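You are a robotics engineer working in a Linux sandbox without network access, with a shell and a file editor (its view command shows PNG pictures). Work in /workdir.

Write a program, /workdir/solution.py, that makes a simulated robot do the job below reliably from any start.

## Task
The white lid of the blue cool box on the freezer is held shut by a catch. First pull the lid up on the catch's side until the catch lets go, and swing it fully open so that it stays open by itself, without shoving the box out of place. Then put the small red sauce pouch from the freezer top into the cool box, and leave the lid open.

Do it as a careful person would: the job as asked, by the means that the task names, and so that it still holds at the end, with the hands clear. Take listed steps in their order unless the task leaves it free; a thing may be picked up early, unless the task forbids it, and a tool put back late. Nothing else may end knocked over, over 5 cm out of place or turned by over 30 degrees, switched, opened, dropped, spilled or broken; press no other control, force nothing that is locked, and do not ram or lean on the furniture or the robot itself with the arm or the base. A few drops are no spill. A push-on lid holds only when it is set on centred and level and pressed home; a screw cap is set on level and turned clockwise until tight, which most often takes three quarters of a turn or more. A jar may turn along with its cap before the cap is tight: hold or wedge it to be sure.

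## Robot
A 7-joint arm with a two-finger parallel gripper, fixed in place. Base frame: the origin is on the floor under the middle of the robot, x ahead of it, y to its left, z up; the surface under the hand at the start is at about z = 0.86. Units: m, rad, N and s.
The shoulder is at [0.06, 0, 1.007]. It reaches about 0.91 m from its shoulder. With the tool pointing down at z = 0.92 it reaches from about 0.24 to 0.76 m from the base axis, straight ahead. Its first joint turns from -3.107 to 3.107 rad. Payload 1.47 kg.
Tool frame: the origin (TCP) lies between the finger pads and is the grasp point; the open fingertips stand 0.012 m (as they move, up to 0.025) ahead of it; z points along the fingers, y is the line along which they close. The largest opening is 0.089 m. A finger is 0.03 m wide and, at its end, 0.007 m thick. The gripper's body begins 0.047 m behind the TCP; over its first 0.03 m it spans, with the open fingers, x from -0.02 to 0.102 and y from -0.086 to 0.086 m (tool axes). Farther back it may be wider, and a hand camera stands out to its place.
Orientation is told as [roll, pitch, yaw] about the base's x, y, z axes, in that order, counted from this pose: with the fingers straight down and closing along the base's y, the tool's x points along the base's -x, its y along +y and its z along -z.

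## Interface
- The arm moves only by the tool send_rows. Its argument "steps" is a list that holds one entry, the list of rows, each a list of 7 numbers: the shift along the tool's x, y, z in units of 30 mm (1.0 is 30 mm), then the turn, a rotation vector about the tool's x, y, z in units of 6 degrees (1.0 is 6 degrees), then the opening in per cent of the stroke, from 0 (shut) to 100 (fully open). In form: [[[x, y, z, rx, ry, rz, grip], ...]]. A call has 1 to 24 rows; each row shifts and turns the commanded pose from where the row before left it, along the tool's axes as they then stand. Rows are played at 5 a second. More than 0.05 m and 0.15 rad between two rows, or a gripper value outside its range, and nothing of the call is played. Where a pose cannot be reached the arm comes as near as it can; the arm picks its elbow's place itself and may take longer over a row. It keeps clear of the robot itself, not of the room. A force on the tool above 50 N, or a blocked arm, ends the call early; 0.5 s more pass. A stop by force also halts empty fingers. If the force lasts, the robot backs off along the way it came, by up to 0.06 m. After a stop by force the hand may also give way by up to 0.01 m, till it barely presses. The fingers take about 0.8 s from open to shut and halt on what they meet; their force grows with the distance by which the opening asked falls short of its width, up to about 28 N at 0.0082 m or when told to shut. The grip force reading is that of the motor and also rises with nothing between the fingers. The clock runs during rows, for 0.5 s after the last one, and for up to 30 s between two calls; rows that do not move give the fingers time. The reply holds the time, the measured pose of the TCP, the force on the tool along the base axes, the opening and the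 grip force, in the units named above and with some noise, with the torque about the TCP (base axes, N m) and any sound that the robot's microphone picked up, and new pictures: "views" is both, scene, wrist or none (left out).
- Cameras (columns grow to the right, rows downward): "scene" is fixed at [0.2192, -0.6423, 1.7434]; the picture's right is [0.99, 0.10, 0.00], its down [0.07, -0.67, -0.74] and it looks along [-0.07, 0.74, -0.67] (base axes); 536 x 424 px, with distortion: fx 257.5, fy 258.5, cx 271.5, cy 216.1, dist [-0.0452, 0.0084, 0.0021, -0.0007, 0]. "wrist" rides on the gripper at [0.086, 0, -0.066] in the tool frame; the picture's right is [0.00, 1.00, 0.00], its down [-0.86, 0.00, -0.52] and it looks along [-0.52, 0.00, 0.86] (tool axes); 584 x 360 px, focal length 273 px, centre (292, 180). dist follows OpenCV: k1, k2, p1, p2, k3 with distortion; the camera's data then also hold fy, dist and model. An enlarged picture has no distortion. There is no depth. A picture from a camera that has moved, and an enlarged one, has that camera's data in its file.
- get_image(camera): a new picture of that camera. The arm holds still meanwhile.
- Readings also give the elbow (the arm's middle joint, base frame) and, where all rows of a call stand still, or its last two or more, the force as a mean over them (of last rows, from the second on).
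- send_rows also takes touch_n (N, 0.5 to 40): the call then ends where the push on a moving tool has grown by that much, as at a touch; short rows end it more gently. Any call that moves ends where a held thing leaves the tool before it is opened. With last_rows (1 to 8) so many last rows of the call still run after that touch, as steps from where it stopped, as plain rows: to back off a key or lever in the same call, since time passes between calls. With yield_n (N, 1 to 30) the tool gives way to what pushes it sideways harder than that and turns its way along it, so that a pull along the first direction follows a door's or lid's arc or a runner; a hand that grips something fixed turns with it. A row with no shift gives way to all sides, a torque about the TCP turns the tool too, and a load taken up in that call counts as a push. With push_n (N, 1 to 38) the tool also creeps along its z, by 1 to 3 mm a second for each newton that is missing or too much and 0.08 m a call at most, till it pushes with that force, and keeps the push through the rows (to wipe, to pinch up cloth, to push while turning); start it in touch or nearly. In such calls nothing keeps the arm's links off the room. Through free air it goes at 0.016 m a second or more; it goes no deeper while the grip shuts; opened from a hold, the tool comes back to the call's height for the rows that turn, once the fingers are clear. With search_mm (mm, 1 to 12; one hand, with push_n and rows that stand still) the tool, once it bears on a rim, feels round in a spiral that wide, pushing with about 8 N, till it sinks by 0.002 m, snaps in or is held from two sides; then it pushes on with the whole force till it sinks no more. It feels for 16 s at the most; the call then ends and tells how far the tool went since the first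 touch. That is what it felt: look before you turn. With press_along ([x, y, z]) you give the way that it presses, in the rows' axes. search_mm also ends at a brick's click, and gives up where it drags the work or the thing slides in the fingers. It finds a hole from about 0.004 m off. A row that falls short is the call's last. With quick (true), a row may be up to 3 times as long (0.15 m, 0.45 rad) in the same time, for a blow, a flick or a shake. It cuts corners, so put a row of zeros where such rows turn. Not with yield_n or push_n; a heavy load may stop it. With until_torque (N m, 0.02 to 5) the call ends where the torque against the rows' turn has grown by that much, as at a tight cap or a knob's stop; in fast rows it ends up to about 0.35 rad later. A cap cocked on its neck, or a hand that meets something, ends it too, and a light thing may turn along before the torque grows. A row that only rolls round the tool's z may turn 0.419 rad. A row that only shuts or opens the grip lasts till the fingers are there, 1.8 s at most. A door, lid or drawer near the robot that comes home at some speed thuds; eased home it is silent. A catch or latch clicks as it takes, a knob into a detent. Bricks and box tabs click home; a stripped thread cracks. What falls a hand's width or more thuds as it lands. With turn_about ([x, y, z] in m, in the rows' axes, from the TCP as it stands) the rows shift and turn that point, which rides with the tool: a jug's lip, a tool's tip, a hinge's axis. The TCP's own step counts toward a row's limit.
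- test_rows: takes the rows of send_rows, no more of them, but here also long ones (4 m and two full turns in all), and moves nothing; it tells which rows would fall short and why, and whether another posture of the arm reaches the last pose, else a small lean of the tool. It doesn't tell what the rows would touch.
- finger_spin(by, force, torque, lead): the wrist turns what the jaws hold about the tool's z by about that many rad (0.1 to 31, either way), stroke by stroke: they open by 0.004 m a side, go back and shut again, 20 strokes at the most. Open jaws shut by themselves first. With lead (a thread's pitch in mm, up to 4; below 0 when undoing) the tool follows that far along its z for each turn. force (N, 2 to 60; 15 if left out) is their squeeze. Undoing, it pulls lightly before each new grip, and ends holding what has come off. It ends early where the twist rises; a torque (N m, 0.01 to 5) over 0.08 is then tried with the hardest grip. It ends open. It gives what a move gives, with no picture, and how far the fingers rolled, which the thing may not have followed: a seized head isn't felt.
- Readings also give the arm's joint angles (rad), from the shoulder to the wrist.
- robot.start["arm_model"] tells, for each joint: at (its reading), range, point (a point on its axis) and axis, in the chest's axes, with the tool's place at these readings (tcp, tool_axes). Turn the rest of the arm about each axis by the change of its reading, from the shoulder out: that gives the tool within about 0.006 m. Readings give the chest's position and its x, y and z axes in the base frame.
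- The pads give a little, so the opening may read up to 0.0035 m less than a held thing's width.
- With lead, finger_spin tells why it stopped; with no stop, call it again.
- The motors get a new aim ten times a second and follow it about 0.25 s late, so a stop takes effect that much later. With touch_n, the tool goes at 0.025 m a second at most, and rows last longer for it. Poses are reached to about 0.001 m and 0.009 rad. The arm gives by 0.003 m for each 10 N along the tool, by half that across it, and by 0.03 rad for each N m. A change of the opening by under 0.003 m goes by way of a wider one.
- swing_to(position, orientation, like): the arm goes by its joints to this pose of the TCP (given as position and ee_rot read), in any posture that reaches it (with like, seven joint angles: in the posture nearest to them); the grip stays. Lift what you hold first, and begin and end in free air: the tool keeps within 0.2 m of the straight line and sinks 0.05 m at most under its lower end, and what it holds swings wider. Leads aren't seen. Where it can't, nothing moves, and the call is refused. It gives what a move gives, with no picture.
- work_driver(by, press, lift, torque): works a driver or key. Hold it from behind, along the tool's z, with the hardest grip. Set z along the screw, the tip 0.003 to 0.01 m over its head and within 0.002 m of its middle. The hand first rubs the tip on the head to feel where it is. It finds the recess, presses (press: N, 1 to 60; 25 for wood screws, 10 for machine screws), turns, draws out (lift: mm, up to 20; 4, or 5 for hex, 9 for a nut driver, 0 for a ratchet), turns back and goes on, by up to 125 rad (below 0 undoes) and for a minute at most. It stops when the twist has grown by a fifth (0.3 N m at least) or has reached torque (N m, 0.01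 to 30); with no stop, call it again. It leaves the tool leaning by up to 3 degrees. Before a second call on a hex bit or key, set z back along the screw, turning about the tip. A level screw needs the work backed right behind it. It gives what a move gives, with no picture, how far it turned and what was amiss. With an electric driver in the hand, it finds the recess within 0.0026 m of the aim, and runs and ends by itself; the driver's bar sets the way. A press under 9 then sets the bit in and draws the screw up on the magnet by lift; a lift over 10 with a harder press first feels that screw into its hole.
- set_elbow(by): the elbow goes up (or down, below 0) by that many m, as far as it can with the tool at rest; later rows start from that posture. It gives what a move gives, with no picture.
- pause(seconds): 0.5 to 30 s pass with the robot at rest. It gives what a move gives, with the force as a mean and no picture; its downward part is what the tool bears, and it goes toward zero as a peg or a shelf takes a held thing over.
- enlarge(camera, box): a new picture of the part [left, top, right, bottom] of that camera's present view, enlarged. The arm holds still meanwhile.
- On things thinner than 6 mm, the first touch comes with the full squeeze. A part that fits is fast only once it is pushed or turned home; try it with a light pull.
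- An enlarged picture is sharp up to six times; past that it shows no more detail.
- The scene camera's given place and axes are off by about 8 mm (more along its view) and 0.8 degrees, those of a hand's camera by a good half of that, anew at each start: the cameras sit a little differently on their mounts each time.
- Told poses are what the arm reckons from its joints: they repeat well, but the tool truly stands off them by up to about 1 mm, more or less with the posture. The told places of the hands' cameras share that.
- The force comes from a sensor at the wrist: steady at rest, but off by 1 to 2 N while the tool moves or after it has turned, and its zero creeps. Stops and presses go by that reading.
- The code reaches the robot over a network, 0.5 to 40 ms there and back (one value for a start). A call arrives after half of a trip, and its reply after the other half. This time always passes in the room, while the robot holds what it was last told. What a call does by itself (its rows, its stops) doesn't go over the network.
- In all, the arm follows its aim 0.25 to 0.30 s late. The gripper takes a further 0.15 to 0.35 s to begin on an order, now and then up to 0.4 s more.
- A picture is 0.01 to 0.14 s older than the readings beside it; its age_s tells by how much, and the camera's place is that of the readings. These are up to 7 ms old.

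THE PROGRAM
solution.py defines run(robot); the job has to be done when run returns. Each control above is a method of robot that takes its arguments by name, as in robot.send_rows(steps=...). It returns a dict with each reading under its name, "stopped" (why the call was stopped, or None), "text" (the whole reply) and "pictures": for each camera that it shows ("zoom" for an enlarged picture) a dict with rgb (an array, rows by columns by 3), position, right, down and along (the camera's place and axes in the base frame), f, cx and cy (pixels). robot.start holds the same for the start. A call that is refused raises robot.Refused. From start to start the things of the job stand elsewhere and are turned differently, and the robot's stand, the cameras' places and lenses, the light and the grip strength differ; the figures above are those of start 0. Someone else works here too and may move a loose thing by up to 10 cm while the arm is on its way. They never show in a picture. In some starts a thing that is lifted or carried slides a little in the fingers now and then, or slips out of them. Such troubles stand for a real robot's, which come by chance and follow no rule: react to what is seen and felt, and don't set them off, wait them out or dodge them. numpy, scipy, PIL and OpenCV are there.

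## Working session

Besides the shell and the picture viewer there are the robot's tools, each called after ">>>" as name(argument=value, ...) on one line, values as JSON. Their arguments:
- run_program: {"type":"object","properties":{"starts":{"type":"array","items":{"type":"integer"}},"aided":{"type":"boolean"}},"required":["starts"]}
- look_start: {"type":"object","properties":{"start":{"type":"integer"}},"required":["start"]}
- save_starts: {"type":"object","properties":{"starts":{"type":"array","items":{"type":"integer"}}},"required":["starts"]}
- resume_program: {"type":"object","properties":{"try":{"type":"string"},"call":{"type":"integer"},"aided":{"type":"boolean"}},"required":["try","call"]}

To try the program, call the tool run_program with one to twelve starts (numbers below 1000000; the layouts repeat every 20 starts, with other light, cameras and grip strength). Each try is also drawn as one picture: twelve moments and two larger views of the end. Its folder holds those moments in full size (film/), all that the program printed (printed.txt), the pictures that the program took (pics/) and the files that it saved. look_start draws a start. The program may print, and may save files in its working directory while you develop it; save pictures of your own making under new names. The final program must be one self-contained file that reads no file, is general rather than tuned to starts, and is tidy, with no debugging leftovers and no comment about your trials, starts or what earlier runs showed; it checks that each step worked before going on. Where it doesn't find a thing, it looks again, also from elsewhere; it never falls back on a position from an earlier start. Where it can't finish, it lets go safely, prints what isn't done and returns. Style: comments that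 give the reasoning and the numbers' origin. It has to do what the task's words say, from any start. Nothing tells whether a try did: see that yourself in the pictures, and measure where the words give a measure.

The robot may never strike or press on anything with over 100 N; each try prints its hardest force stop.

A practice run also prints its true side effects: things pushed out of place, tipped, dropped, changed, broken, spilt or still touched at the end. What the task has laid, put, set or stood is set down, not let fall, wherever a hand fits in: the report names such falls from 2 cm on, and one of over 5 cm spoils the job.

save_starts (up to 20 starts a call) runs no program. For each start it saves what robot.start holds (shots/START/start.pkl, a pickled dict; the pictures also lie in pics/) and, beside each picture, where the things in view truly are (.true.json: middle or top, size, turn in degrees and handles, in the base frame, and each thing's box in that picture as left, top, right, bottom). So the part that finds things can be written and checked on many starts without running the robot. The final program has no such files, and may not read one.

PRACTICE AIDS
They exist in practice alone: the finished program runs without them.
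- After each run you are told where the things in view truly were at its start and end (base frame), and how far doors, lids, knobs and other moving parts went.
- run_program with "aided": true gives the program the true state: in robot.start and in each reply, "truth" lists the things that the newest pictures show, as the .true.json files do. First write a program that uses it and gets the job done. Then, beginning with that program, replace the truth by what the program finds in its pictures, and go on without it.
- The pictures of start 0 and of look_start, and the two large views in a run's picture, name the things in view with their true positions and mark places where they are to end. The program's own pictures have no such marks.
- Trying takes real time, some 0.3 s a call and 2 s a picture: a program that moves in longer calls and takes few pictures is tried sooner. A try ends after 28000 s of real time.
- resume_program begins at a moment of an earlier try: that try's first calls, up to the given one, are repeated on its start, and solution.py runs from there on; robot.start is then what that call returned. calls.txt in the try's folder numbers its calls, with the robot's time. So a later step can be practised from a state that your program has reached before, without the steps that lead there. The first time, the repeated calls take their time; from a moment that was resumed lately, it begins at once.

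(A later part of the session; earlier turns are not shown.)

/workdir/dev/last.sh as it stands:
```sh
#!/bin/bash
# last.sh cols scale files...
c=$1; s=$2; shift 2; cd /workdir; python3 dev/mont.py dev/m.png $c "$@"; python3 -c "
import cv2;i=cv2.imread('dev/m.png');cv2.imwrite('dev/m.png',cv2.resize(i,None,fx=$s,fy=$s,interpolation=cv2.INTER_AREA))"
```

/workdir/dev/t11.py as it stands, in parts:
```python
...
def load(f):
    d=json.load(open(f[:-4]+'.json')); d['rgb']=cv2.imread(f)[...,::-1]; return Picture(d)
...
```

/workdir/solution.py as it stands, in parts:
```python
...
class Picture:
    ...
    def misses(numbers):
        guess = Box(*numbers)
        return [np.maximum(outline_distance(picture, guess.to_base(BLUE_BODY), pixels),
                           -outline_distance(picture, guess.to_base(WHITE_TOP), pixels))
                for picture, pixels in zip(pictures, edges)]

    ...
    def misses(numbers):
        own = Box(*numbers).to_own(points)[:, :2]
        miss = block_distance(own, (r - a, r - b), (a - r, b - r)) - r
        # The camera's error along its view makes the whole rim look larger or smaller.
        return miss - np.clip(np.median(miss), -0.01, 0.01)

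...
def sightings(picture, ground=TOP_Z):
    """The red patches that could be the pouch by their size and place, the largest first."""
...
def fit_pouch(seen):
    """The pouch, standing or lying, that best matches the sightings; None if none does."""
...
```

View /workdir/dev/m.png

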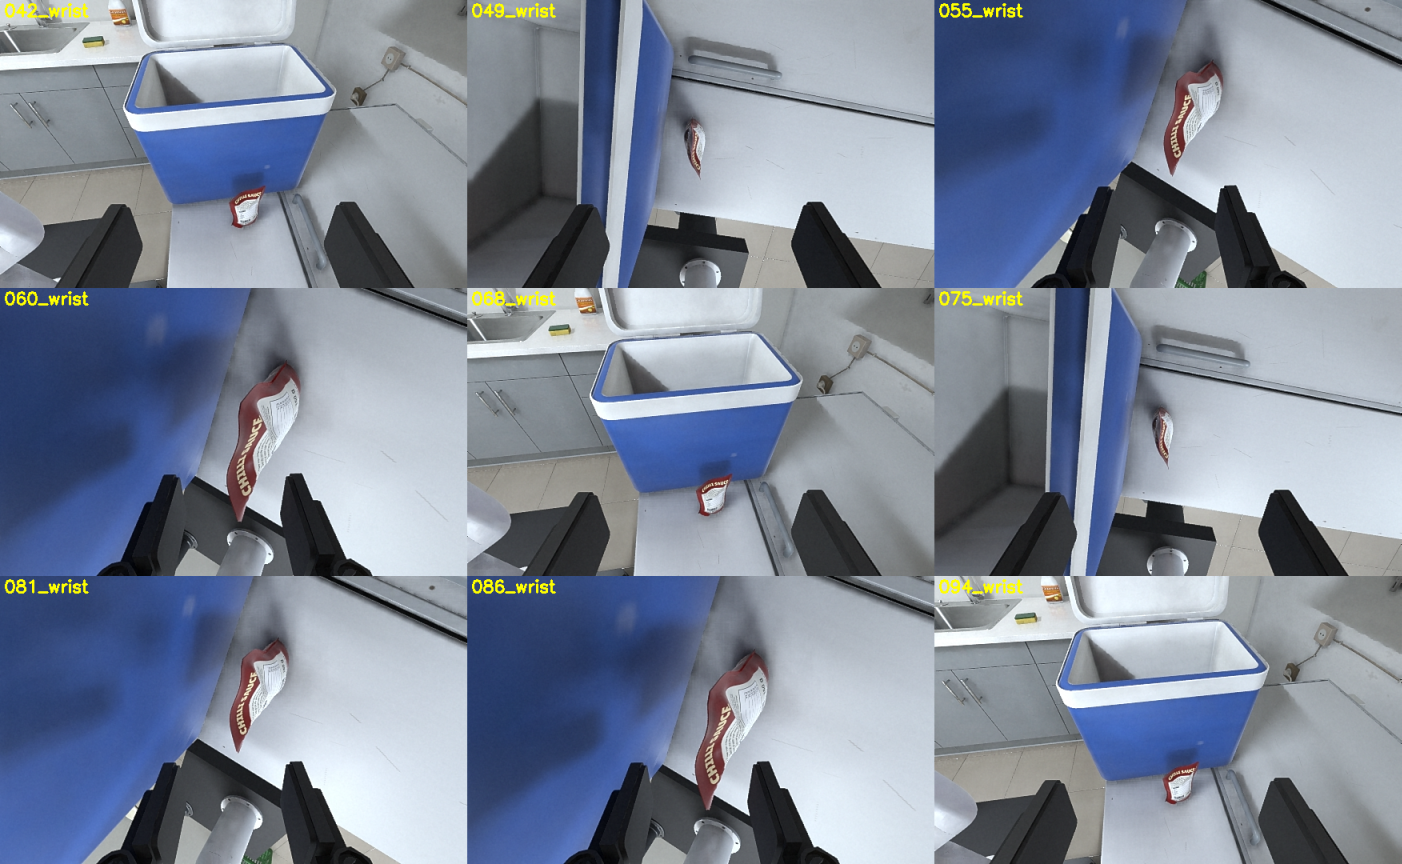

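```bash
cd /workdir && cat > dev/t14.py <<'E'
import sys,json,cv2,numpy as np
sys.path.insert(0,'/workdir'); sys.path.insert(0,'/workdir/dev')
from solution import *
from t11 import load
np.set_printoptions(precision=3,suppress=True,linewidth=200)
for run,ns in (('022_start100',(49,55,60)),('022_start100',(75,81,86)),('022_start103',(49,55,60)),('022_start103',(77,83,88)),('022_start103',(208,213,218))):
    seen=[]; print(run)
    for n in ns:
        P=load('runs/%s/pics/%03d_wrist.png'%(run,n)); f=sightings(P); print(n,P.position,[(s.area,s.point.round(3).tolist(),round(float(s.span),3)) for s in f])
        seen+=f[:1]; p=fit_pouch(seen); print('  ',p and (p.numbers,p.lying,[(round(s.misses(p).min()),round(s.misses(p).mean())) for s in seen]))
E
python3 dev/t14.py; dev/last.sh 3 0.8 runs/022_start103/pics/{049,055,060,208,213,218}_wrist.png
```

```text
022_start100
49 [0.623 0.107 1.284] [(485, [0.506, 0.096, 0.905], 0.1)]
   (array([0.52 , 0.097, 0.374]), False, [(-2, 1)])
55 [0.624 0.068 1.125] [(2711, [0.502, 0.092, 0.905], 0.138)]
   (array([0.52 , 0.095, 0.329]), False, [(-4, 2), (-8, -3)])
60 [0.616 0.083 1.071] [(4798, [0.493, 0.088, 0.905], 0.158)]
   None
022_start100
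75 [0.623 0.107 1.284] [(472, [0.507, 0.096, 0.905], 0.1)]
   (array([0.52 , 0.097, 0.374]), False, [(-3, 2)])
81 [0.624 0.068 1.125] [(2650, [0.502, 0.091, 0.905], 0.139)]
   (array([0.52 , 0.095, 3.47 ]), False, [(-4, 2), (-9, -3)])
86 [0.615 0.084 1.072] [(4721, [0.493, 0.088, 0.905], 0.158)]
   None
022_start103
49 [ 0.577 -0.321  1.285] [(425, [0.471, -0.277, 0.905], 0.094)]
   (array([ 0.479, -0.282, -1.344]), False, [(-7, 3)])
55 [ 0.498 -0.366  1.139] [(2182, [0.467, -0.27, 0.905], 0.123)]
   (array([ 0.476, -0.284,  1.694]), False, [(-2, 4), (-6, -1)])
60 [ 0.487 -0.37   1.081] [(4549, [0.467, -0.253, 0.905], 0.153)]
   None
022_start103
77 [ 0.561 -0.339  1.284] [(492, [0.473, -0.277, 0.905], 0.093)]
   (array([ 0.478, -0.284,  1.714]), False, [(-4, 3)])
83 [ 0.49  -0.37   1.139] [(2412, [0.468, -0.266, 0.905], 0.13)]
   (array([ 0.476, -0.284,  1.691]), False, [(-2, 3), (-5, -3)])
88 [ 0.487 -0.369  1.081] [(4494, [0.467, -0.253, 0.905], 0.154)]
   None
022_start103
208 [ 0.56  -0.34   1.285] [(496, [0.473, -0.278, 0.905], 0.093)]
   (array([ 0.479, -0.285,  1.721]), False, [(-4, 3)])
213 [ 0.492 -0.37   1.139] [(2330, [0.468, -0.266, 0.905], 0.129)]
   (array([ 0.477, -0.284,  1.695]), False, [(-2, 3), (-5, -2)])
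218 [ 0.487 -0.369  1.081] [(4483, [0.467, -0.255, 0.905], 0.149)]
   (array([ 0.476, -0.283,  1.685]), False, [(-3, 3), (-4, -2), (-9, -3)])
```

View /workdir/dev/m.png

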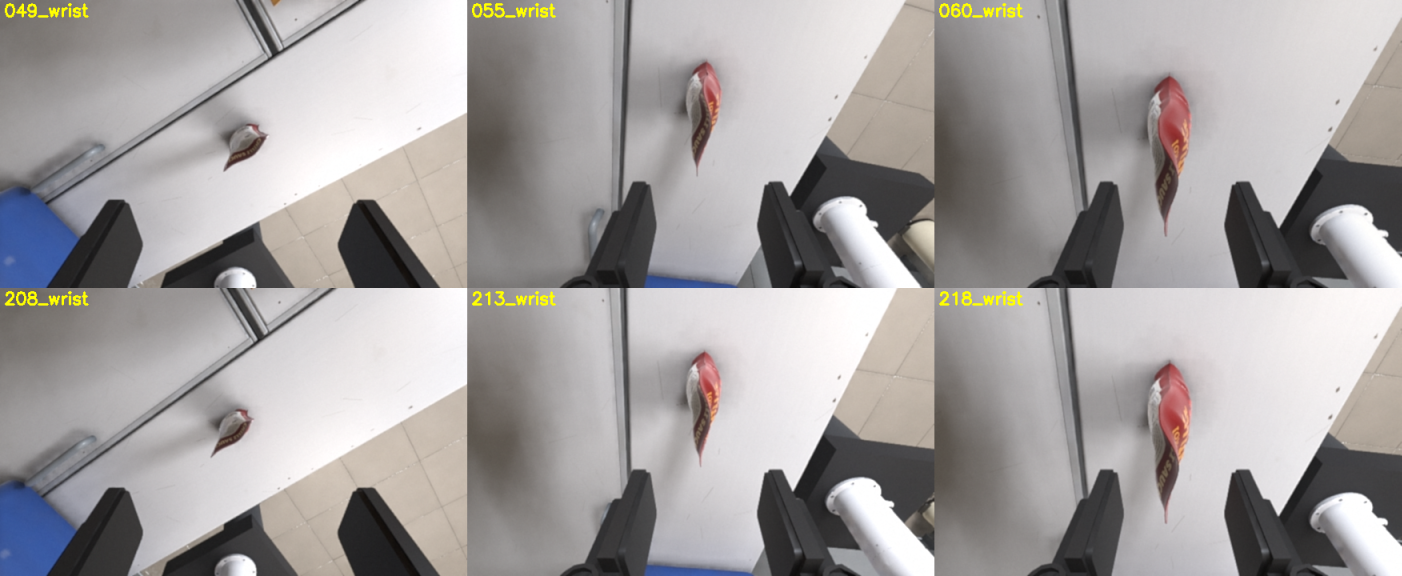

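```bash
cd /workdir && ls && cat src/b_sight.py
```

```text
__pycache__
build.sh
dev
log.txt
pics
runs
shots
solution.py
src
src_bak16
start0


# ---------------------------------------------------------------- pictures

class Picture:
    """A picture with its camera, and its blue and red parts."""

    def __init__(self, data):
        self.position = np.asarray(data["position"], float)
        self.axes = np.column_stack([data["right"], data["down"], data["along"]])
        self.f = float(data["f"])
        self.centre = np.array([data["cx"], data["cy"]], float)
        rgb = np.ascontiguousarray(data["rgb"])
        if data.get("dist") is not None:
            lens = np.array([[self.f, 0, data["cx"]], [0, data.get("fy", self.f), data["cy"]],
                             [0, 0, 1]])
            plain = lens.copy()
            plain[1, 1] = self.f
            rgb = cv2.undistort(rgb, lens, np.asarray(data["dist"], float), None, plain)
        self.size = np.array(rgb.shape[1::-1])

        # Freezer, walls and lid are grey or white, so their median colour is the cast.
        image = cv2.GaussianBlur(rgb.astype(np.float32), (0, 0), 0.8)
        sample = image[::4, ::4].reshape(-1, 3)
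        low, high = sample.min(1), sample.max(1)
        grey = sample[(low > 70) & (high < 250) & (high < 1.35 * low)]
        if len(grey) > 200:
            image /= np.median(grey / grey.mean(1, keepdims=True), axis=0)
        r, g, b = np.moveaxis(image, 2, 0)

        # A patch needs a strongly coloured core and reaches as far as the weaker limit, which
        # lies just over what box and pouch reflect onto the freezer (0.08 and 0.04).
        blueness = (b - r) / (b + r + 20)
        self.bluish, self.deep_blue = blueness > 0.11, ndimage.binary_opening(blueness > 0.22)
        self.blue = ndimage.binary_propagation(self.deep_blue, mask=self.bluish)
        # Any leaning to yellow or violet counts against red: that leaves out card and wood.
        redness = (r - g - np.maximum(g - b, 0) - 0.5 * np.maximum(b - g, 0)) / (r + g + 20)
        self.red = ndimage.binary_propagation(redness > 0.16, mask=redness > 0.065)

        # An outline that borders on the black fingers or on the frame is not the thing's own.
        black = ndimage.binary_opening((image.max(2) < 62) & ~self.blue & ~self.red, iterations=3)
        self.hidden = ndimage.binary_dilation(black, iterations=5, border_value=1)

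    def project(self, points):
        """Pixel places and depths of points in the base frame."""
        q = (points - self.position) @ self.axes
        return self.centre + self.f * q[..., :2] / np.maximum(q[..., 2:], 1e-3), q[..., 2]

    def on_level(self, pixels, z):
        """Where the rays through these pixels meet a level; rays that rise end far away."""
        rays = (pixels - self.centre) / self.f @ self.axes[:, :2].T + self.axes[:, 2]
        return self.position + rays * (z - self.position[2]) / np.minimum(rays[..., 2:], -1e-3)

    def read(self, mask, points):
        """The mask's value where each point appears, and whether the point is in view."""
        pixels, depth = self.project(points)
        seen = (depth > 0.02) & (pixels >= 0).all(-1) & (pixels < self.size).all(-1)
        index = np.clip(pixels, 0, self.size - 1).astype(int)
        return mask[index[..., 1], index[..., 0]] & seen, seen


def pixels_of(mask):
    return np.column_stack([columns, rows]) + 0.5


# ---------------------------------------------------------------- finding the box

BLUE_BODY = np.vstack(np.linspace(ring(BOX_FOOT, 0.0), ring(BOX_BAND, BAND_Z), 6))
WHITE_TOP = np.vstack([ring(BOX_BAND, BAND_Z), ring(BOX_BAND, RIM_Z)])


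def wall_patches():
    """The four blue walls cut into patches: their middles, and normals as long as their areas."""
    middles, normals = [], []
    for height, side in product((np.arange(5) + 0.5) / 5, (1, -1)):
        a, b, _ = np.array(BOX_FOOT) + height * np.subtract(BOX_BAND, BOX_FOOT)
        for u in (np.arange(7) - 3) / 3.6:
            middles.append([u * a, side * b, height * BAND_Z])
            normals.append([0, side * 2 * a / 7 * BAND_Z / 5, 0])
        for u in (np.arange(5) - 2) / 2.6:
            middles.append([side * a, u * b, height * BAND_Z])
            normals.append([side * 2 * b / 5 * BAND_Z / 5, 0, 0])
    return np.array(middles), np.array(normals)


WALL_MIDDLES, WALL_NORMALS = wall_patches()


def blue_agreement(picture, places, yaw):
    """For boxes at these places: the wall area in pixels that is blue, and that which is not."""
    axes = turn(UP, yaw)
    origins = np.column_stack([places, np.full(len(places), TOP_Z)])
    points = origins[:, None] + WALL_MIDDLES @ axes.T
    blue, seen = picture.read(picture.blue, points)
    covered, _ = picture.read(picture.hidden, points)
    to_camera = picture.position - points
    depth = np.maximum(-to_camera @ picture.axes[:, 2], 0.05)
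    facing = np.maximum((to_camera * (WALL_NORMALS @ axes.T)).sum(-1), 0)
    area = seen * facing * picture.f ** 2 / depth ** 3
    return (area * blue).sum(1), (area * ~(blue | covered)).sum(1)


def blue_score(pictures, places, yaw):
    """How well the walls of boxes at these places cover the blue of all pictures."""
    score = np.zeros(len(places))
    for picture in pictures:
        hit, miss = blue_agreement(picture, places, yaw)
        # A miss counts half, as the arm may be in the way. Scaled by each picture's own blue,
        # a far view has nearly as much say as a near one.
        score += (hit - 0.5 * miss) / (picture.blue.sum() + 3000)
    return score


def search_box(pictures, middle, spread, yaws):
    """For each turn the best place on a 3 cm grid, refined to 1 cm; the best boxes first."""
    found = []
    for yaw in yaws:
        best = middle
        for offsets in (np.arange(-spread, spread + 0.01, 0.03), np.arange(-4, 5) * 0.01):
            places = np.array(list(product(offsets, offsets))) + best
            score = blue_score(pictures, places, yaw)
            best = places[score.argmax()]
        found.append((score.max(), Box(*best, yaw)))
    return [box for _, box in sorted(found, key=lambda entry: -entry[0])]


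def outline_distance(picture, points, pixels):
    """Signed distance in pixels from the outline of a convex body given by dense points."""
    corners, depth = picture.project(points)
    corners = corners[depth > 0.02]
    if len(corners) < 3:
        return np.full(len(pixels), 1e3)
    hull = corners[cv2.convexHull(corners.astype(np.float32), returnPoints=False)[:, 0]]
    edges = np.roll(hull, -1, axis=0) - hull
    normals = edges[:, ::-1] * [1, -1] / (np.linalg.norm(edges, axis=1, keepdims=True) + 1e-9)
    return (pixels @ normals.T - (normals * hull).sum(1)).max(1)


def fit_box(pictures, box, lid_open=False):
    """Slide the box until its blue body, less what its white top hides, matches the blue edges.

    Returns the box and the smallest share of any picture's edge that lies within 4 pixels.
    """
    edges = []
    for picture in pictures:
        edge = picture.blue & ~ndimage.binary_erosion(picture.blue) & ~picture.hidden
        pixels = pixels_of(edge)
        if lid_open:        # the blue strip on the rim is no edge of the body
            mouth = box.to_base(ring(BOX_BAND, RIM_Z))
            pixels = pixels[outline_distance(picture, mouth, pixels) > 4]
        edges.append(pixels[::len(pixels) // 250 + 1])

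    def misses(numbers):
        guess = Box(*numbers)
        return [np.maximum(outline_distance(picture, guess.to_base(BLUE_BODY), pixels),
                           -outline_distance(picture, guess.to_base(WHITE_TOP), pixels))
                for picture, pixels in zip(pictures, edges)]

    def residuals(numbers):
        # The weak pull toward the first guess holds whatever the edges in view leave free.
        return np.concatenate(misses(numbers) + [(numbers - box.numbers) / [0.02, 0.02, 0.1]])

    numbers = box.numbers
    for scale in (6.0, 2.0):
        numbers = least_squares(residuals, numbers, loss="cauchy", f_scale=scale,
                                x_scale=[0.01, 0.01, 0.05], max_nfev=25).x
    shares = [np.mean(np.abs(miss) < 4) if len(miss) > 30 else 0.0 for miss in misses(numbers)]
    return Box(*numbers), min(shares)


def locate_box(scene, near, lid_open=False):
    """The box that best explains the hand's pictures, or None; and whether that is certain.

    The search alone can mistake a long side for a short one, so distinct turns are fitted,
    and the best has to explain clearly more of the edges than any other.
    """
    near = [picture for picture in near if picture.blue.sum() > 4000]
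    if not near:
        return None, False
    guesses = []
    for box in search_box([scene, *near], (0.35, 0.0), 0.75, np.radians(np.arange(0, 180, 10))):
        if all(abs(np.sin(box.numbers[2] - other.numbers[2])) > 0.6 for other in guesses):
            guesses.append(box)
    fits = [fit_box(near, box, lid_open) for box in guesses]
    best, share = max(fits, key=lambda fit: fit[1])
    rivals = [other for box, other in fits if abs(np.sin(box.numbers[2] - best.numbers[2])) > 0.3]
    return best, share > max([0.35, *rivals]) + 0.15


def box_is_there(picture, box):
    """A good part of the walls is in view (a fiftieth of the picture), and it is mostly blue."""
    hit, miss = blue_agreement(picture, box.numbers[None, :2], box.numbers[2])
    return hit[0] > 4000 and hit[0] > 3 * miss[0]


def rim_shows(picture, box):
    """Whether the blue strip on the rim is seen, so that the lid is up.

    Half of it is enough: the far side is seen at too flat an angle to show its colour.
    """
    near_blue = ndimage.binary_dilation(picture.bluish, iterations=6)
    blue, seen = picture.read(near_blue, box.to_base(ring(BLUE_RIM, RIM_Z)))
    return blue.sum() > max(0.45 * seen.sum(), 20)


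def fit_rim(picture, box):
    """Seen from above, slide the open box until the strip on its rim lies under the blue.

    Returns the box, or None if no place explains most of the blue.
    """
    points = picture.on_level(pixels_of(picture.deep_blue)[::10], TOP_Z + RIM_Z)
    if len(points) < 100:
        return None
    a, b, r = BLUE_RIM

    def misses(numbers):
        own = Box(*numbers).to_own(points)[:, :2]
        miss = block_distance(own, (r - a, r - b), (a - r, b - r)) - r
        # The camera's error along its view makes the whole rim look larger or smaller.
        return miss - np.clip(np.median(miss), -0.01, 0.01)

    def residuals(numbers):
        return np.append(misses(numbers), 0.1 * (numbers - box.numbers))

    numbers = box.numbers
    for scale in (0.2, 0.03, 0.01):
        numbers = least_squares(residuals, numbers, loss="cauchy", f_scale=scale).x
    # The strip is 12 mm wide.
    return Box(*numbers) if np.mean(np.abs(misses(numbers)) < 0.007) > 0.8 else None


# ---------------------------------------------------------------- finding the pouch

COMPASS = np.array([(np.cos(a), np.sin(a)) for a in np.arange(24) * np.pi / 12])


class Sighting:
    """A red patch in a picture, kept as how far it reaches in each of 24 directions.

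    That describes its convex hull, which the pouch's white label and yellow print don't change.
    """

    def __init__(self, picture, pixels, ground):
        self.picture, self.area = picture, len(pixels)
        extents = pixels @ COMPASS.T
        self.extent = extents.max(0)
        outermost = pixels[extents.argmax(0)].astype(int)
        self.own = ~picture.hidden[outermost[:, 1], outermost[:, 0]]
        # A first place for it: on its ray, between a standing and a lying pouch's middle.
        # The camera comes lower than 0.1 m only for a lying one.
        height = 0.045 if picture.position[2] > ground + 0.1 else 0.015
        self.point = picture.on_level((pixels.min(0) + pixels.max(0)) / 2, ground + height)
        self.range = np.linalg.norm(self.point - picture.position)
        self.span = (self.extent[:12] + self.extent[12:]).max() * self.range / picture.f

    def misses(self, pouch):
        """By how many millimetres the pouch's outline misses the patch in each direction."""
        pixels, depth = self.picture.project(pouch.to_base(Pouch.POINTS))
        miss = ((pixels @ COMPASS.T).max(0) - self.extent) * depth.mean() / self.picture.f * 1000
        # Where the patch is cut off, the pouch may reach farther, but not less far.
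        return np.where(self.own, miss, np.minimum(miss, 0))

    def agrees(self, pouch):
        """Glare can hide much of the red, but no red may lie well outside the outline."""
        misses = self.misses(pouch)
        return misses.min() > -11 and misses.mean() < 15


def sightings(picture, ground=TOP_Z):
    """The red patches that could be the pouch by their size and place, the largest first."""
    # Glare and print cut the red into pieces; those within about 25 mm belong together.
    reach = round(0.012 * picture.f / max(picture.position[2] - ground, 0.15))
    labels, count = ndimage.label(ndimage.binary_dilation(picture.red, iterations=max(reach, 4)))
    found = [Sighting(picture, pixels_of((labels == k) & picture.red), ground)
             for k in range(1, count + 1)]
    # The pouch spans 0.08 to 0.15 m, less when partly hidden; 0.9 m is the arm's reach.
    found = [s for s in found if s.area >= 12 and 0.03 < s.span < 0.26
             and np.hypot(*s.point[:2]) < 0.9]
    return sorted(found, key=lambda s: -s.area * s.range ** 2)


def fit_pouch(seen):
    """The pouch, standing or lying, that best matches the sightings; None if none does."""
    fits = []
    for lying, yaws in ((False, np.arange(4) * np.pi / 4), (True, np.arange(6) * np.pi / 3)):
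        def residuals(numbers):
            pouch = Pouch(*numbers, lying)
            return np.concatenate([s.misses(pouch) for s in seen])

        for yaw in yaws:
            fit = least_squares(residuals, [*seen[-1].point[:2], yaw], loss="soft_l1",
                                f_scale=2.0, x_scale=[0.01, 0.01, 0.2], max_nfev=25)
            fits.append((fit.cost, Pouch(*fit.x, lying)))
    pouch = min(fits, key=lambda fit: fit[0])[1]
    return pouch if all(s.agrees(pouch) for s in seen) else None
```

```bash
cd /workdir && cat src/d_job.py
```

```text
# ---------------------------------------------------------------- ways to open the box

def face_robot(box, shoulder):
    """The blue body looks the same from both long sides; the catch is on the robot's side."""
    x, y, yaw = box.numbers
    return Box(x, y, yaw + np.pi) if box.to_own(shoulder)[1] > 0 else box


def front_views(box):
    """Poses, all higher than the shut lid, that show the whole catch side and the rim."""
    target = box.to_base([0.0, -0.10, 0.17])
    for along in ((0.15, 1, -1.0), (0.0, 1, -1.3), (0.45, 1, -1.0), (-0.3, 1, -1.3)):
        yield viewing_pose(target, box.axes @ along, 0.47)


def poking_axes(box, share=0.0):
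    """The hand level and pointing at the catch side, with one shut finger on top of the other.

    As the lid rises (share 0 to 1) the hand turns a little, which keeps the wrist in reach.
    """
    return box.axes @ frame([0.35 * share, 1, 0.15 * share], [1, 0, 0])


def lifting_way(box, angles):
    """Poses in which the upper edge of the fingertips follows the tab round the hinge."""
    for angle in angles:
        # The band is 0.258 m from the hinge. The tips start 2 mm off it, and once they are
        # over the rim they move in under the lid's own edge for a surer seat.
        radius = np.interp(angle, [5, 20], [0.260, 0.252])
        edge = box.to_base(HINGE + turn([-1, 0, 0], np.radians(angle)) @ [0, -radius, 0])
        R = poking_axes(box, np.interp(angle, [20, 80], [0, 1]))
        yield edge - TIP * R[:, 2] - 0.007 * UP, R


# ---------------------------------------------------------------- ways to handle the pouch

GRIP_Z = 0.083      # the grasp point over the pouch's foot; its seal clears the palm by 10 mm
SLIDE = 0.068       # how far it can slide down in the fingers and still be held
RELEASE = 0.075     # wide enough that the pouch cannot jam slantwise between the fingers
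SQUEEZE = 0.025     # the opening asked across its width; any less folds it round a finger
OVERSHOOT = 0.012   # how far past the reckoned level the hand may sink in feeling for the ground
EMPTY = 0.0005      # shut on nothing the opening reads 0; on the pouch 5 mm, on its seal 1.2 mm


def leaning(R, outward, degrees):
    """The axes tipped so that fingers that pointed down point that much outward."""
    return turn(np.cross(outward, UP), np.radians(degrees)) @ R


def top_views(target, outward, distance):
    """Poses that look down at a point; first those in which the arm is most at ease."""
    for lean, spin in product((15, 35, 0, 55), (0, 45, -45, 90, -90)):
        R = leaning(turn(UP, np.radians(spin)) @ frame(-UP, outward), outward, lean)
        yield target - R @ (distance * CAMERA_AXES[:, 2] + CAMERA_AT), R


def views_into(box, outward):
    """Poses that show the open box's floor past its walls, the steepest first."""
    def off_centre(view):
        """Where the line of sight passes the rim: 0 in the middle of the mouth, 1 at a wall."""
        along = view[1] @ CAMERA_AXES[:, 2] @ box.axes
        return (np.abs(along[:2] / along[2]) * (RIM_Z - FLOOR_Z) / CAVITY).max()

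    for distance in (0.46, 0.41):
        views = top_views(box.to_base([0, 0, FLOOR_Z]), outward, distance)
        yield from sorted((view for view in views if off_centre(view) < 0.6), key=off_centre)


class Grasp:
    """A way to take the pouch. The fingertips meet it with the tool at entry, and shut at p."""

    def __init__(self, pouch, entry, p, R, opening, cost, from_top):
        self.entry, self.p, self.R = entry, p, R
        self.opening, self.cost, self.from_top = opening, cost, from_top
        self.squeeze = 0.0 if from_top else SQUEEZE
        self.pads = p + np.outer([1, -1], R[:, 1]) * opening / 2
        # Squeezed, the pouch dents rather than turns: it hangs in the hand as it was taken.
        self.hang = Place((pouch.origin - p) @ R, R.T @ pouch.axes)

    def short_by(self, distance):
        return self.entry - distance * self.R[:, 2], self.R

    def way_in(self):
        return [self.short_by(0.0), (self.p, self.R)]

    def is_like(self, other):
        """Whether each open pad comes within 5 mm of one of the other's."""
        return np.linalg.norm(self.pads[:, None] - other.pads, axis=2).min(1).max() < 0.005

    def held_points(self):
        """The held pouch in the tool frame, with its foot also where a slide would take it."""
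        slide = SLIDE if self.from_top else 0.0
        return self.hang.to_base(np.vstack([Pouch.POINTS, Pouch.POINTS[:8] - slide * UP]))


def top_grasps(pouch):
    """From above, across its thickness; tipped, less open or off centre near the box."""
    for side, along, across, (opening, aside) in product(
            (1, -1), (0, 15, -15, 30, -30), (0, 8, -8, 16, -16, 24, -24, 32, -32),
            ((0.05, 0.0), (0.05, 0.006), (0.04, 0.003))):
        R = (pouch.axes @ turn([1, 0, 0], np.radians(across))
             @ turn([0, 1, 0], np.radians(along)) @ frame(-UP, [side, 0, 0]))
        entry = pouch.to_base([0, 0, POUCH_RINGS[-1][0]]) - TIP * R[:, 2]
        p = pouch.to_base([0, -np.sign(across) * aside, GRIP_Z])
        cost = abs(along) / 12 + abs(across) / 8 + aside / 0.004 + (0.05 - opening) / 0.005
        yield Grasp(pouch, entry, p, R, opening, cost, from_top=True)


def side_grasps(pouch):
    """Across its width near the foot (63 mm), for a pouch that lies or stands against the box.

    The slant counts from the seal's side; at 99 degrees the hand is upright over a lying pouch.
    A little more than that is best, since the pouch then hangs lowest under the fingers.
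    """
    seams = pouch.to_base([0, 0, 0.04])
    tips = np.vstack([hand_points(gap)[len(HAND_BODY):] for gap in (STROKE, SQUEEZE)])
    for face, side, slant, roll in product((1, -1), (1, -1), (120, 99, 73, 64, 55, 45),
                                           (0, 20, -20)):
        R = (pouch.axes @ turn(UP, np.radians(roll)) @ turn([face, 0, 0], np.radians(slant))
             @ frame(-UP, [0, side, 0]))
        if R[2, 2] > -0.3:
            continue
        # The lowest corner of the fingertips, open or squeezing, stays 4 mm over the freezer.
        too_low = TOP_Z + 0.004 - seams[2] - (tips @ R[2]).min()
        p = seams + R[:, 2] * max(too_low, 0) / R[2, 2]
        for opening in (STROKE, RELEASE):
            cost = abs(slant - 115) / 20 + abs(roll) / 5 + (STROKE - opening) / 0.007
            yield Grasp(pouch, p - 0.035 * R[:, 2], p, R, opening, cost, from_top=False)


# ---------------------------------------------------------------- the job

class Job:
    def __init__(self, robot):
        self.arm = Arm(robot)
        self.box, self.box_felt, self.lid_open = None, False, False
        self.pouch, self.seen = None, []     # the pouch, and the sightings that it rests on
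        self.grasp = None                    # how it is held
        self.blocked = []                    # low grasps in which a finger met something
        self.stowed = False                  # whether it has been seen in the box

    def room(self, level=0.13):
        """The room, by default with everything kept higher than a standing pouch."""
        return Room(TOP_Z + level, self.box, self.lid_open)

    def outward(self, point):
        return unit((point - self.arm.model.shoulder) * [1, 1, 0])

    # ------------------------------------------------------------ the box

    def survey(self):
        """Find the box from a lookout 0.12 m higher than its lid, turning until it is certain."""
        arm, lookout = self.arm, np.array([0.27, 0.0, TOP_Z + LID_Z + 0.12])
        near = [Picture(arm.robot.start["pictures"]["wrist"])]
        arm.shift(max(lookout[2] - 0.01 - arm.p[2], 0) * UP)
        for azimuths in ([0], [20, 40], [20, 0, -20, -40]):
            turns = [turn(UP, azimuth) for azimuth in np.radians(azimuths)]
            arm.glide([(T @ lookout, T @ TOOL_DOWN) for T in turns], speed=0.2)
            near.append(arm.look())
            scene = arm.look("scene")
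            self.see_pouch(scene)
            box, certain = locate_box(scene, near)
            if certain:
                break
        if box is None:
            raise Stuck("no blue box is in sight")
        self.box = face_robot(box, arm.model.shoulder)

    def study_box(self):
        """From in front of the catch, check the box's place and see whether the lid is up."""
        arm = self.arm
        arm.fingers(STROKE)
        for _ in range(3):
            if not arm.travel_to_first(front_views(self.box), self.room()):
                raise Stuck("the arm cannot get in front of the box")
            picture = arm.look()
            lid_open = rim_shows(picture, self.box)
            box, share = fit_box([picture], self.box, lid_open)
            if share < 0.55 or not box_is_there(picture, box):
                box, share = locate_box(arm.look("scene"), [picture], lid_open)[0], 0.0
                if box is None:
                    break
            box = face_robot(box, arm.model.shoulder)
            moved = box.distance_from(self.box)
            # A picture is good to about 12 mm; within that, a place found by touch is better.
            if moved > 0.015 or not self.box_felt:
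                self.box, self.box_felt = box, False
            if share > 0 and moved < 0.02:
                self.lid_open = lid_open
                return picture
        raise Stuck("the box's place could not be measured")

    def touch_box(self):
        """Bring the shut fingertips against the band under the tab. Returns whether they are."""
        arm, box = self.arm, self.box
        R = poking_axes(box)

        def short_of_band(distance):
            # Halfway up the band, the upper finger is 10 mm under the tab.
            return box.to_base([0.0, -BOX_BAND[1] - distance - TIP, 0.275]), R

        arm.fingers(0.0)
        if not arm.travel_to_first(map(short_of_band, (0.12, 0.08)), self.room()):
            raise Stuck("the arm cannot reach the lid's catch")
        if not box_is_there(arm.look(), box):
            return False
        # The empty box slides at 4 N, so the last 20 mm are crept.
        early = arm.glide([short_of_band(0.02)], touch_n=3.0)
        touched = early or arm.glide([short_of_band(-0.02)], speed=0.0075, touch_n=1.5)
        error = box.to_own(arm.p + TIP * R[:, 2])[1] + BOX_BAND[1]
        if not touched or abs(error) > 0.016:
            arm.glide([short_of_band(0.12)])
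            return False
        self.box, self.box_felt = Box(*box.to_base([0, error, 0])[:2], box.numbers[2]), True
        return True

    def lift_lid(self):
        """Push the tab up until the catch lets go, then on past the lid's balance point."""
        arm, box = self.arm, self.box
        arm.shift(-0.002 * arm.R[:, 2])
        free = arm.force()
        # The catch lets go below 4 N. Far more than that is no catch, and is not forced.
        stopped = arm.glide(list(lifting_way(box, (0, 2, 4))), touch_n=20.0)
        # Off its seat, the lid bears on the fingers with 2.3 N.
        if not stopped and (free - arm.force())[2] > 1.0:
            # The lid balances at 75 degrees; at 90 the tips are still well short of its stop.
            arm.glide(list(lifting_way(box, range(5, 95, 5))), speed=0.05)
            self.lid_open = True
        arm.shift(-0.10 * box.axes[:, 1])

    def open_lid(self):
        """Returns the picture that shows the box open."""
        picture = self.study_box()
        for _ in range(4):
            if self.lid_open:
                break
            if self.touch_box():
                self.lift_lid()
            picture = self.study_box()
        if not self.lid_open:
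            raise Stuck("the lid did not stay open")
        return picture

    # ------------------------------------------------------------ finding the pouch

    def see_pouch(self, picture, afresh=True):
        """Take in a picture. Returns whether the pouch is in it and agrees with earlier ones."""
        earlier = [] if afresh else self.seen
        found = sightings(picture)
        for seen in [earlier + [s] for s in found] + [[s] for s in found if earlier]:
            pouch = fit_pouch(seen)
            if pouch is not None:
                self.pouch, self.seen = pouch, seen
                return len(seen) > len(earlier)
        return False

    def places_to_look(self):
        """Where it was last seen, where the scene camera sees it, then in front of the box."""
        if self.pouch is not None:
            yield self.pouch.middle
        if self.see_pouch(self.arm.look("scene")):
            yield self.pouch.middle
        for x, y in ((0, -0.27), (0, -0.52), (0.2, -0.35)):
            yield self.box.to_base([x, y, 0.06])

    def find_pouch(self):
        """Measure it from above, where last seen or else all over. Returns whether it is found."""
        arm = self.arm
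        arm.fingers(STROKE)
        for target in self.places_to_look():
            for _ in range(2):
                views = top_views(target, self.outward(target), 0.38)
                if not (arm.travel_to_first(views, self.room(0.16))
                        and self.see_pouch(arm.look())):
                    break
                if np.linalg.norm(self.pouch.middle - target) < 0.1:
                    return True
                target = self.pouch.middle
        return False

    # ------------------------------------------------------------ taking the pouch

    def grasps(self, like, within=np.pi):
        """The grasps with room that are turned no more than given from these axes, best first."""
        model, room = self.arm.model, self.room(0.0)

        def angle(grasp):
            return np.linalg.norm(rotvec(like.T @ grasp.R))

        def best_first(grasps):
            grasps = [grasp for grasp in grasps
                      if angle(grasp) <= within and not any(map(grasp.is_like, self.blocked))]
            return sorted(grasps, key=lambda grasp: grasp.cost + 0.5 * angle(grasp))

        from_top = [] if self.pouch.lying else best_first(top_grasps(self.pouch))
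        from_side = best_first(side_grasps(self.pouch))
        for margin, grasp in [*product((0.008, 0.003), from_top), *product((0.003,), from_side)]:
            hand = hand_points(grasp.opening)
            if room.distance(hand @ grasp.R.T + grasp.p).min() < margin:
                continue
            posture = model.posture(*grasp.short_by(0.07))
            # The last joint keeps 0.6 rad in hand for the turns that follow.
            if (posture is not None and abs(posture[6]) < 2.4
                    and model.play(posture, grasp.way_in(), room, hand) > margin):
                yield grasp

    def holds(self):
        """Whether the fingers squeeze and are kept apart."""
        return self.grasp is not None and self.arm.gap > self.grasp.squeeze + EMPTY

    def take_pouch(self):
        """Close in on the pouch, looking again on the way. Returns whether it is held."""
        arm = self.arm
        for grasp in islice(self.grasps(arm.R), 10):
            if arm.travel(arm.model.posture(*grasp.short_by(0.07)), self.room()):
                break
        else:
            raise Stuck("the pouch is where the hand cannot take it")
        arm.fingers(grasp.opening)
        for last in (False, True):
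            still_there = self.see_pouch(arm.look(), afresh=False)
            better = next(self.grasps(grasp.R, 0.6), None) if still_there else None
            if better is None:
                break
            grasp, arm.opening = better, better.opening
            way = grasp.way_in() if last else [grasp.short_by(0.012)]
            # The hand turns into line first: turning would upset the reading of a touch.
            if not arm.glide([(arm.p, grasp.R)]):
                arm.glide(way, touch_n=2.5)
            if not arm.is_at(*way[-1], 0.008):
                if not grasp.from_top:      # that low, the freezer's handle can be in the way
                    self.blocked.append(grasp)
                break
            if last:
                self.grasp = grasp
                arm.fingers(grasp.squeeze)
                if self.holds():
                    return True
                self.grasp = None
                arm.fingers(grasp.opening)
        arm.glide([grasp.short_by(0.012), grasp.short_by(0.07)])
        return False

    # ------------------------------------------------------------ carrying it

    def carry(self, way):
        """Move the held pouch through the poses. Returns whether it got there in the hand."""
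        arm = self.arm
        stopped = arm.glide(way, speed=0.15)
        if not self.holds():        # it has slipped out, and is looked for under the hand first
            self.grasp, self.pouch = None, Pouch(*arm.p[:2], 0.0, lying=True)
        return self.holds() and not stopped

    def lift_pouch(self):
        """Raise the pouch a little, and away from the box. Returns whether it is held well."""
        arm, grasp, firm = self.arm, self.grasp, self.arm.gap
        x, y, _ = self.box.to_own(grasp.entry)
        lifted = self.box.to_base([x, min(y, -0.26), 0.18]), grasp.R
        if not self.carry([grasp.short_by(0.0), lifted]):
            arm.glide([lifted])
        # The pouch is a wedge: if the opening has halved, it has slid down to its seal.
        return arm.gap > 0.5 * firm

    def set_down(self, lowest):
        """Lower the held pouch until it stands, let go, and draw the fingers off it."""
        arm = self.arm
        end, hanging = (np.append(arm.p[:2], lowest), arm.R), arm.force()
        # The ground takes over the pouch's 1.7 N before anything is pressed. In motion the
        # sensor errs by as much, so a touch counts only if the weight is still gone at rest.
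        for _ in range(5):
            if not arm.glide([end], speed=0.025, touch_n=2.0):
                break
            if (arm.force() - hanging)[2] > 1.0:
                break
        standing, self.grasp = (arm.p, arm.R), None
        for opening in (RELEASE, STROKE):
            arm.fingers(opening)
            free = arm.force()
            arm.shift(-0.04 * arm.R[:, 2], speed=0.06)
            now = arm.force()
            if (free - now)[2] < 1.0 and (now - hanging)[2] > 0.5:
                break
            arm.glide([standing], speed=0.04)       # its weight has come along with the hand

    def places_to_rest(self):
        """Places for the held pouch well in front of the box, each with the tool's pose there."""
        hang, places = self.grasp.hang, []
        for y, yaw in product((-0.33, -0.42), np.radians(range(0, 360, 20))):
            # Gripped across its width, it is dented too much to stand again.
            pouch = Pouch(*self.box.to_base([-0.03, y, 0])[:2], yaw, not self.grasp.from_top)
            R = pouch.axes @ hang.axes.T
            places.append((pouch, pouch.origin - R @ hang.origin, R))
        return sorted(places, key=lambda place: np.linalg.norm(rotvec(self.arm.R.T @ place[2])))

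    def rest_pouch(self):
        """Put the held pouch back on the freezer, where it is easier to take afresh."""
        arm, model, room = self.arm, self.arm.model, self.room(0.0)
        hand = hand_points(STROKE)
        laden = np.vstack([hand, self.grasp.held_points()])
        for pouch, p, R in self.places_to_rest():
            low = p + (SLIDE + 0.02) * UP
            way = [(np.append(p[:2], max(arm.p[2], low[2])), R), (low, R)]
            away = [(p, R), (p - 0.10 * R[:, 2], R)]
            if (room.distance(hand @ R.T + p).min() > 0.003
                    and model.play(arm.joints, way, room, laden) > 0.008
                    and model.play(arm.joints, way + away, room, hand) > 0.003):
                if self.carry(way):
                    self.pouch = pouch
                    self.set_down(p[2] - OVERSHOOT)
                    arm.glide(away[1:])
                break
        self.let_go()

    def let_go(self):
        """Set down what is still held, right under the hand."""
        if self.holds():
            self.pouch = Pouch(*self.arm.p[:2], 0.0, lying=True)
            self.set_down(TOP_Z + 0.02)
            self.arm.shift(-0.06 * self.arm.R[:, 2])

    # ------------------------------------------------------------ putting it in

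    def plan_carry(self):
        """Ways over the rim and down into the box, and the level at which they end; or None."""
        arm, model, box, grasp = self.arm, self.arm.model, self.box, self.grasp
        hand = np.vstack([hand_points(RELEASE), grasp.held_points()])
        room, high = self.room(-1.0), RIM_Z + GRIP_Z + SLIDE + 0.02
        if grasp.from_top:
            # A tilted hand brings the forearm down on the rim, so half of its tilt is taken out:
            # the soft pouch has given way by a third, and it rights itself from 20 degrees.
            eased, depths = frame(grasp.R[:, 2] - UP, grasp.R[:, 0]), [FLOOR_Z + GRIP_Z]
        else:
            # It would touch with the TCP at 0.06 to 0.08; the upright hand goes as deep as it can.
            eased, depths = frame(-UP, grasp.R[:, 0]), [0.085, 0.095, 0.105]
        heading = np.arctan2(*(eased[:, 0] @ box.axes)[1::-1])
        plans = []
        for yaw in np.radians(np.arange(0, 360, 15)):
            twist = (yaw - heading + np.pi) % (2 * np.pi) - np.pi
            upright = turn(UP, twist) @ eased
            footprint = (hand @ upright.T @ box.axes)[:, :2]
            x, y = -(footprint.min(0) + footprint.max(0)) / 2
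            spare = (CAVITY - np.ptp(footprint, axis=0) / 2).min()
            # A centimetre more of room, up to three, is worth a turn of 0.8 rad.
            plans.append((abs(twist) - 80 * min(spare, 0.03), x, y, upright))
        plans.sort(key=lambda plan: plan[0])
        for depth, (_, x, y, upright) in product(depths, plans):
            # High over the box, the arm reaches only with the fingers pointing outward.
            for lean in (0, 12, 24, 36):
                R = leaning(upright, self.outward(box.origin), lean)
                over = [(box.to_base([-0.03, -0.28, high]), R), (box.to_base([x, y, high]), R)]
                down = [(box.to_base([x, y, RIM_Z]), upright),
                        (box.to_base([x, y, FLOOR_Z + GRIP_Z + SLIDE + 0.01]), upright)]
                floor = box.to_base([x, y, depth]), upright
                if (model.posture(*over[-1]) is not None
                        and model.play(arm.joints, [*over, *down, floor], room, hand) > 0.014):
                    return over, down, TOP_Z + depth
        return None

    def put_pouch(self):
        """Carry the pouch over the box, see that the box is still there, and set it down inside."""
        arm = self.arm
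        for _ in range(3):
            plan = self.plan_carry()
            if plan is None:
                return
            over, down, level = plan
            if not self.carry(over):
                return
            picture = arm.look()
            box = fit_rim(picture, self.box)
            if box is not None and box.distance_from(self.box) > 0.02:
                self.box, self.box_felt = box, False
                continue
            if box is not None or rim_shows(picture, self.box):
                if self.carry(down):
                    self.set_down(level - OVERSHOOT)
                arm.glide([down[0], over[-1]] if self.box.contains(arm.p) else over[-1:])
            return

    def pouch_in_box(self):
        """Look down into the box for the pouch's red, if need be a second time from elsewhere."""
        arm, box = self.arm, self.box
        views = views_into(box, self.outward(box.origin))
        for _ in range(2):
            if arm.travel_to_first(views, self.room()) and any(
                    box.contains(s.point) for s in sightings(arm.look(), TOP_Z + FLOOR_Z)):
                return True
        return False

    def stow_pouch(self, regrip):
        """One attempt; with regrip, a slid pouch is put back. Returns whether it is in the box."""
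        if not self.find_pouch() or self.box.contains(self.pouch.middle):
            if self.pouch_in_box():
                return True
            raise Stuck("the pouch was not found")
        if not self.take_pouch():
            return False
        firm = self.lift_pouch()
        if not self.holds():
            return False
        if firm or not regrip:
            self.put_pouch()
        if self.holds():
            self.rest_pouch()
            return False
        return self.pouch_in_box()

    def do(self):
        """A slip costs an attempt. After four, a pouch that has only slid is carried as it is."""
        self.survey()
        picture = self.open_lid()
        for attempt in range(10):
            self.see_pouch(picture)
            self.stowed = self.stow_pouch(regrip=attempt < 4)
            # This checks box and lid once more, and leaves the hand well clear of them.
            picture = self.open_lid()
            if self.stowed:
                return
        raise Stuck("the pouch could not be taken and carried")


def run(robot):
    job = Job(robot)
    try:
        job.do()
    except (Stuck, robot.Refused) as why:
        job.let_go()
        steps = {"opening the lid": job.lid_open, "putting the pouch in the box": job.stowed,
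                 "the last check of the lid": False}
        print(f"Not done: {', '.join(step for step in steps if not steps[step])} ({why})")
```

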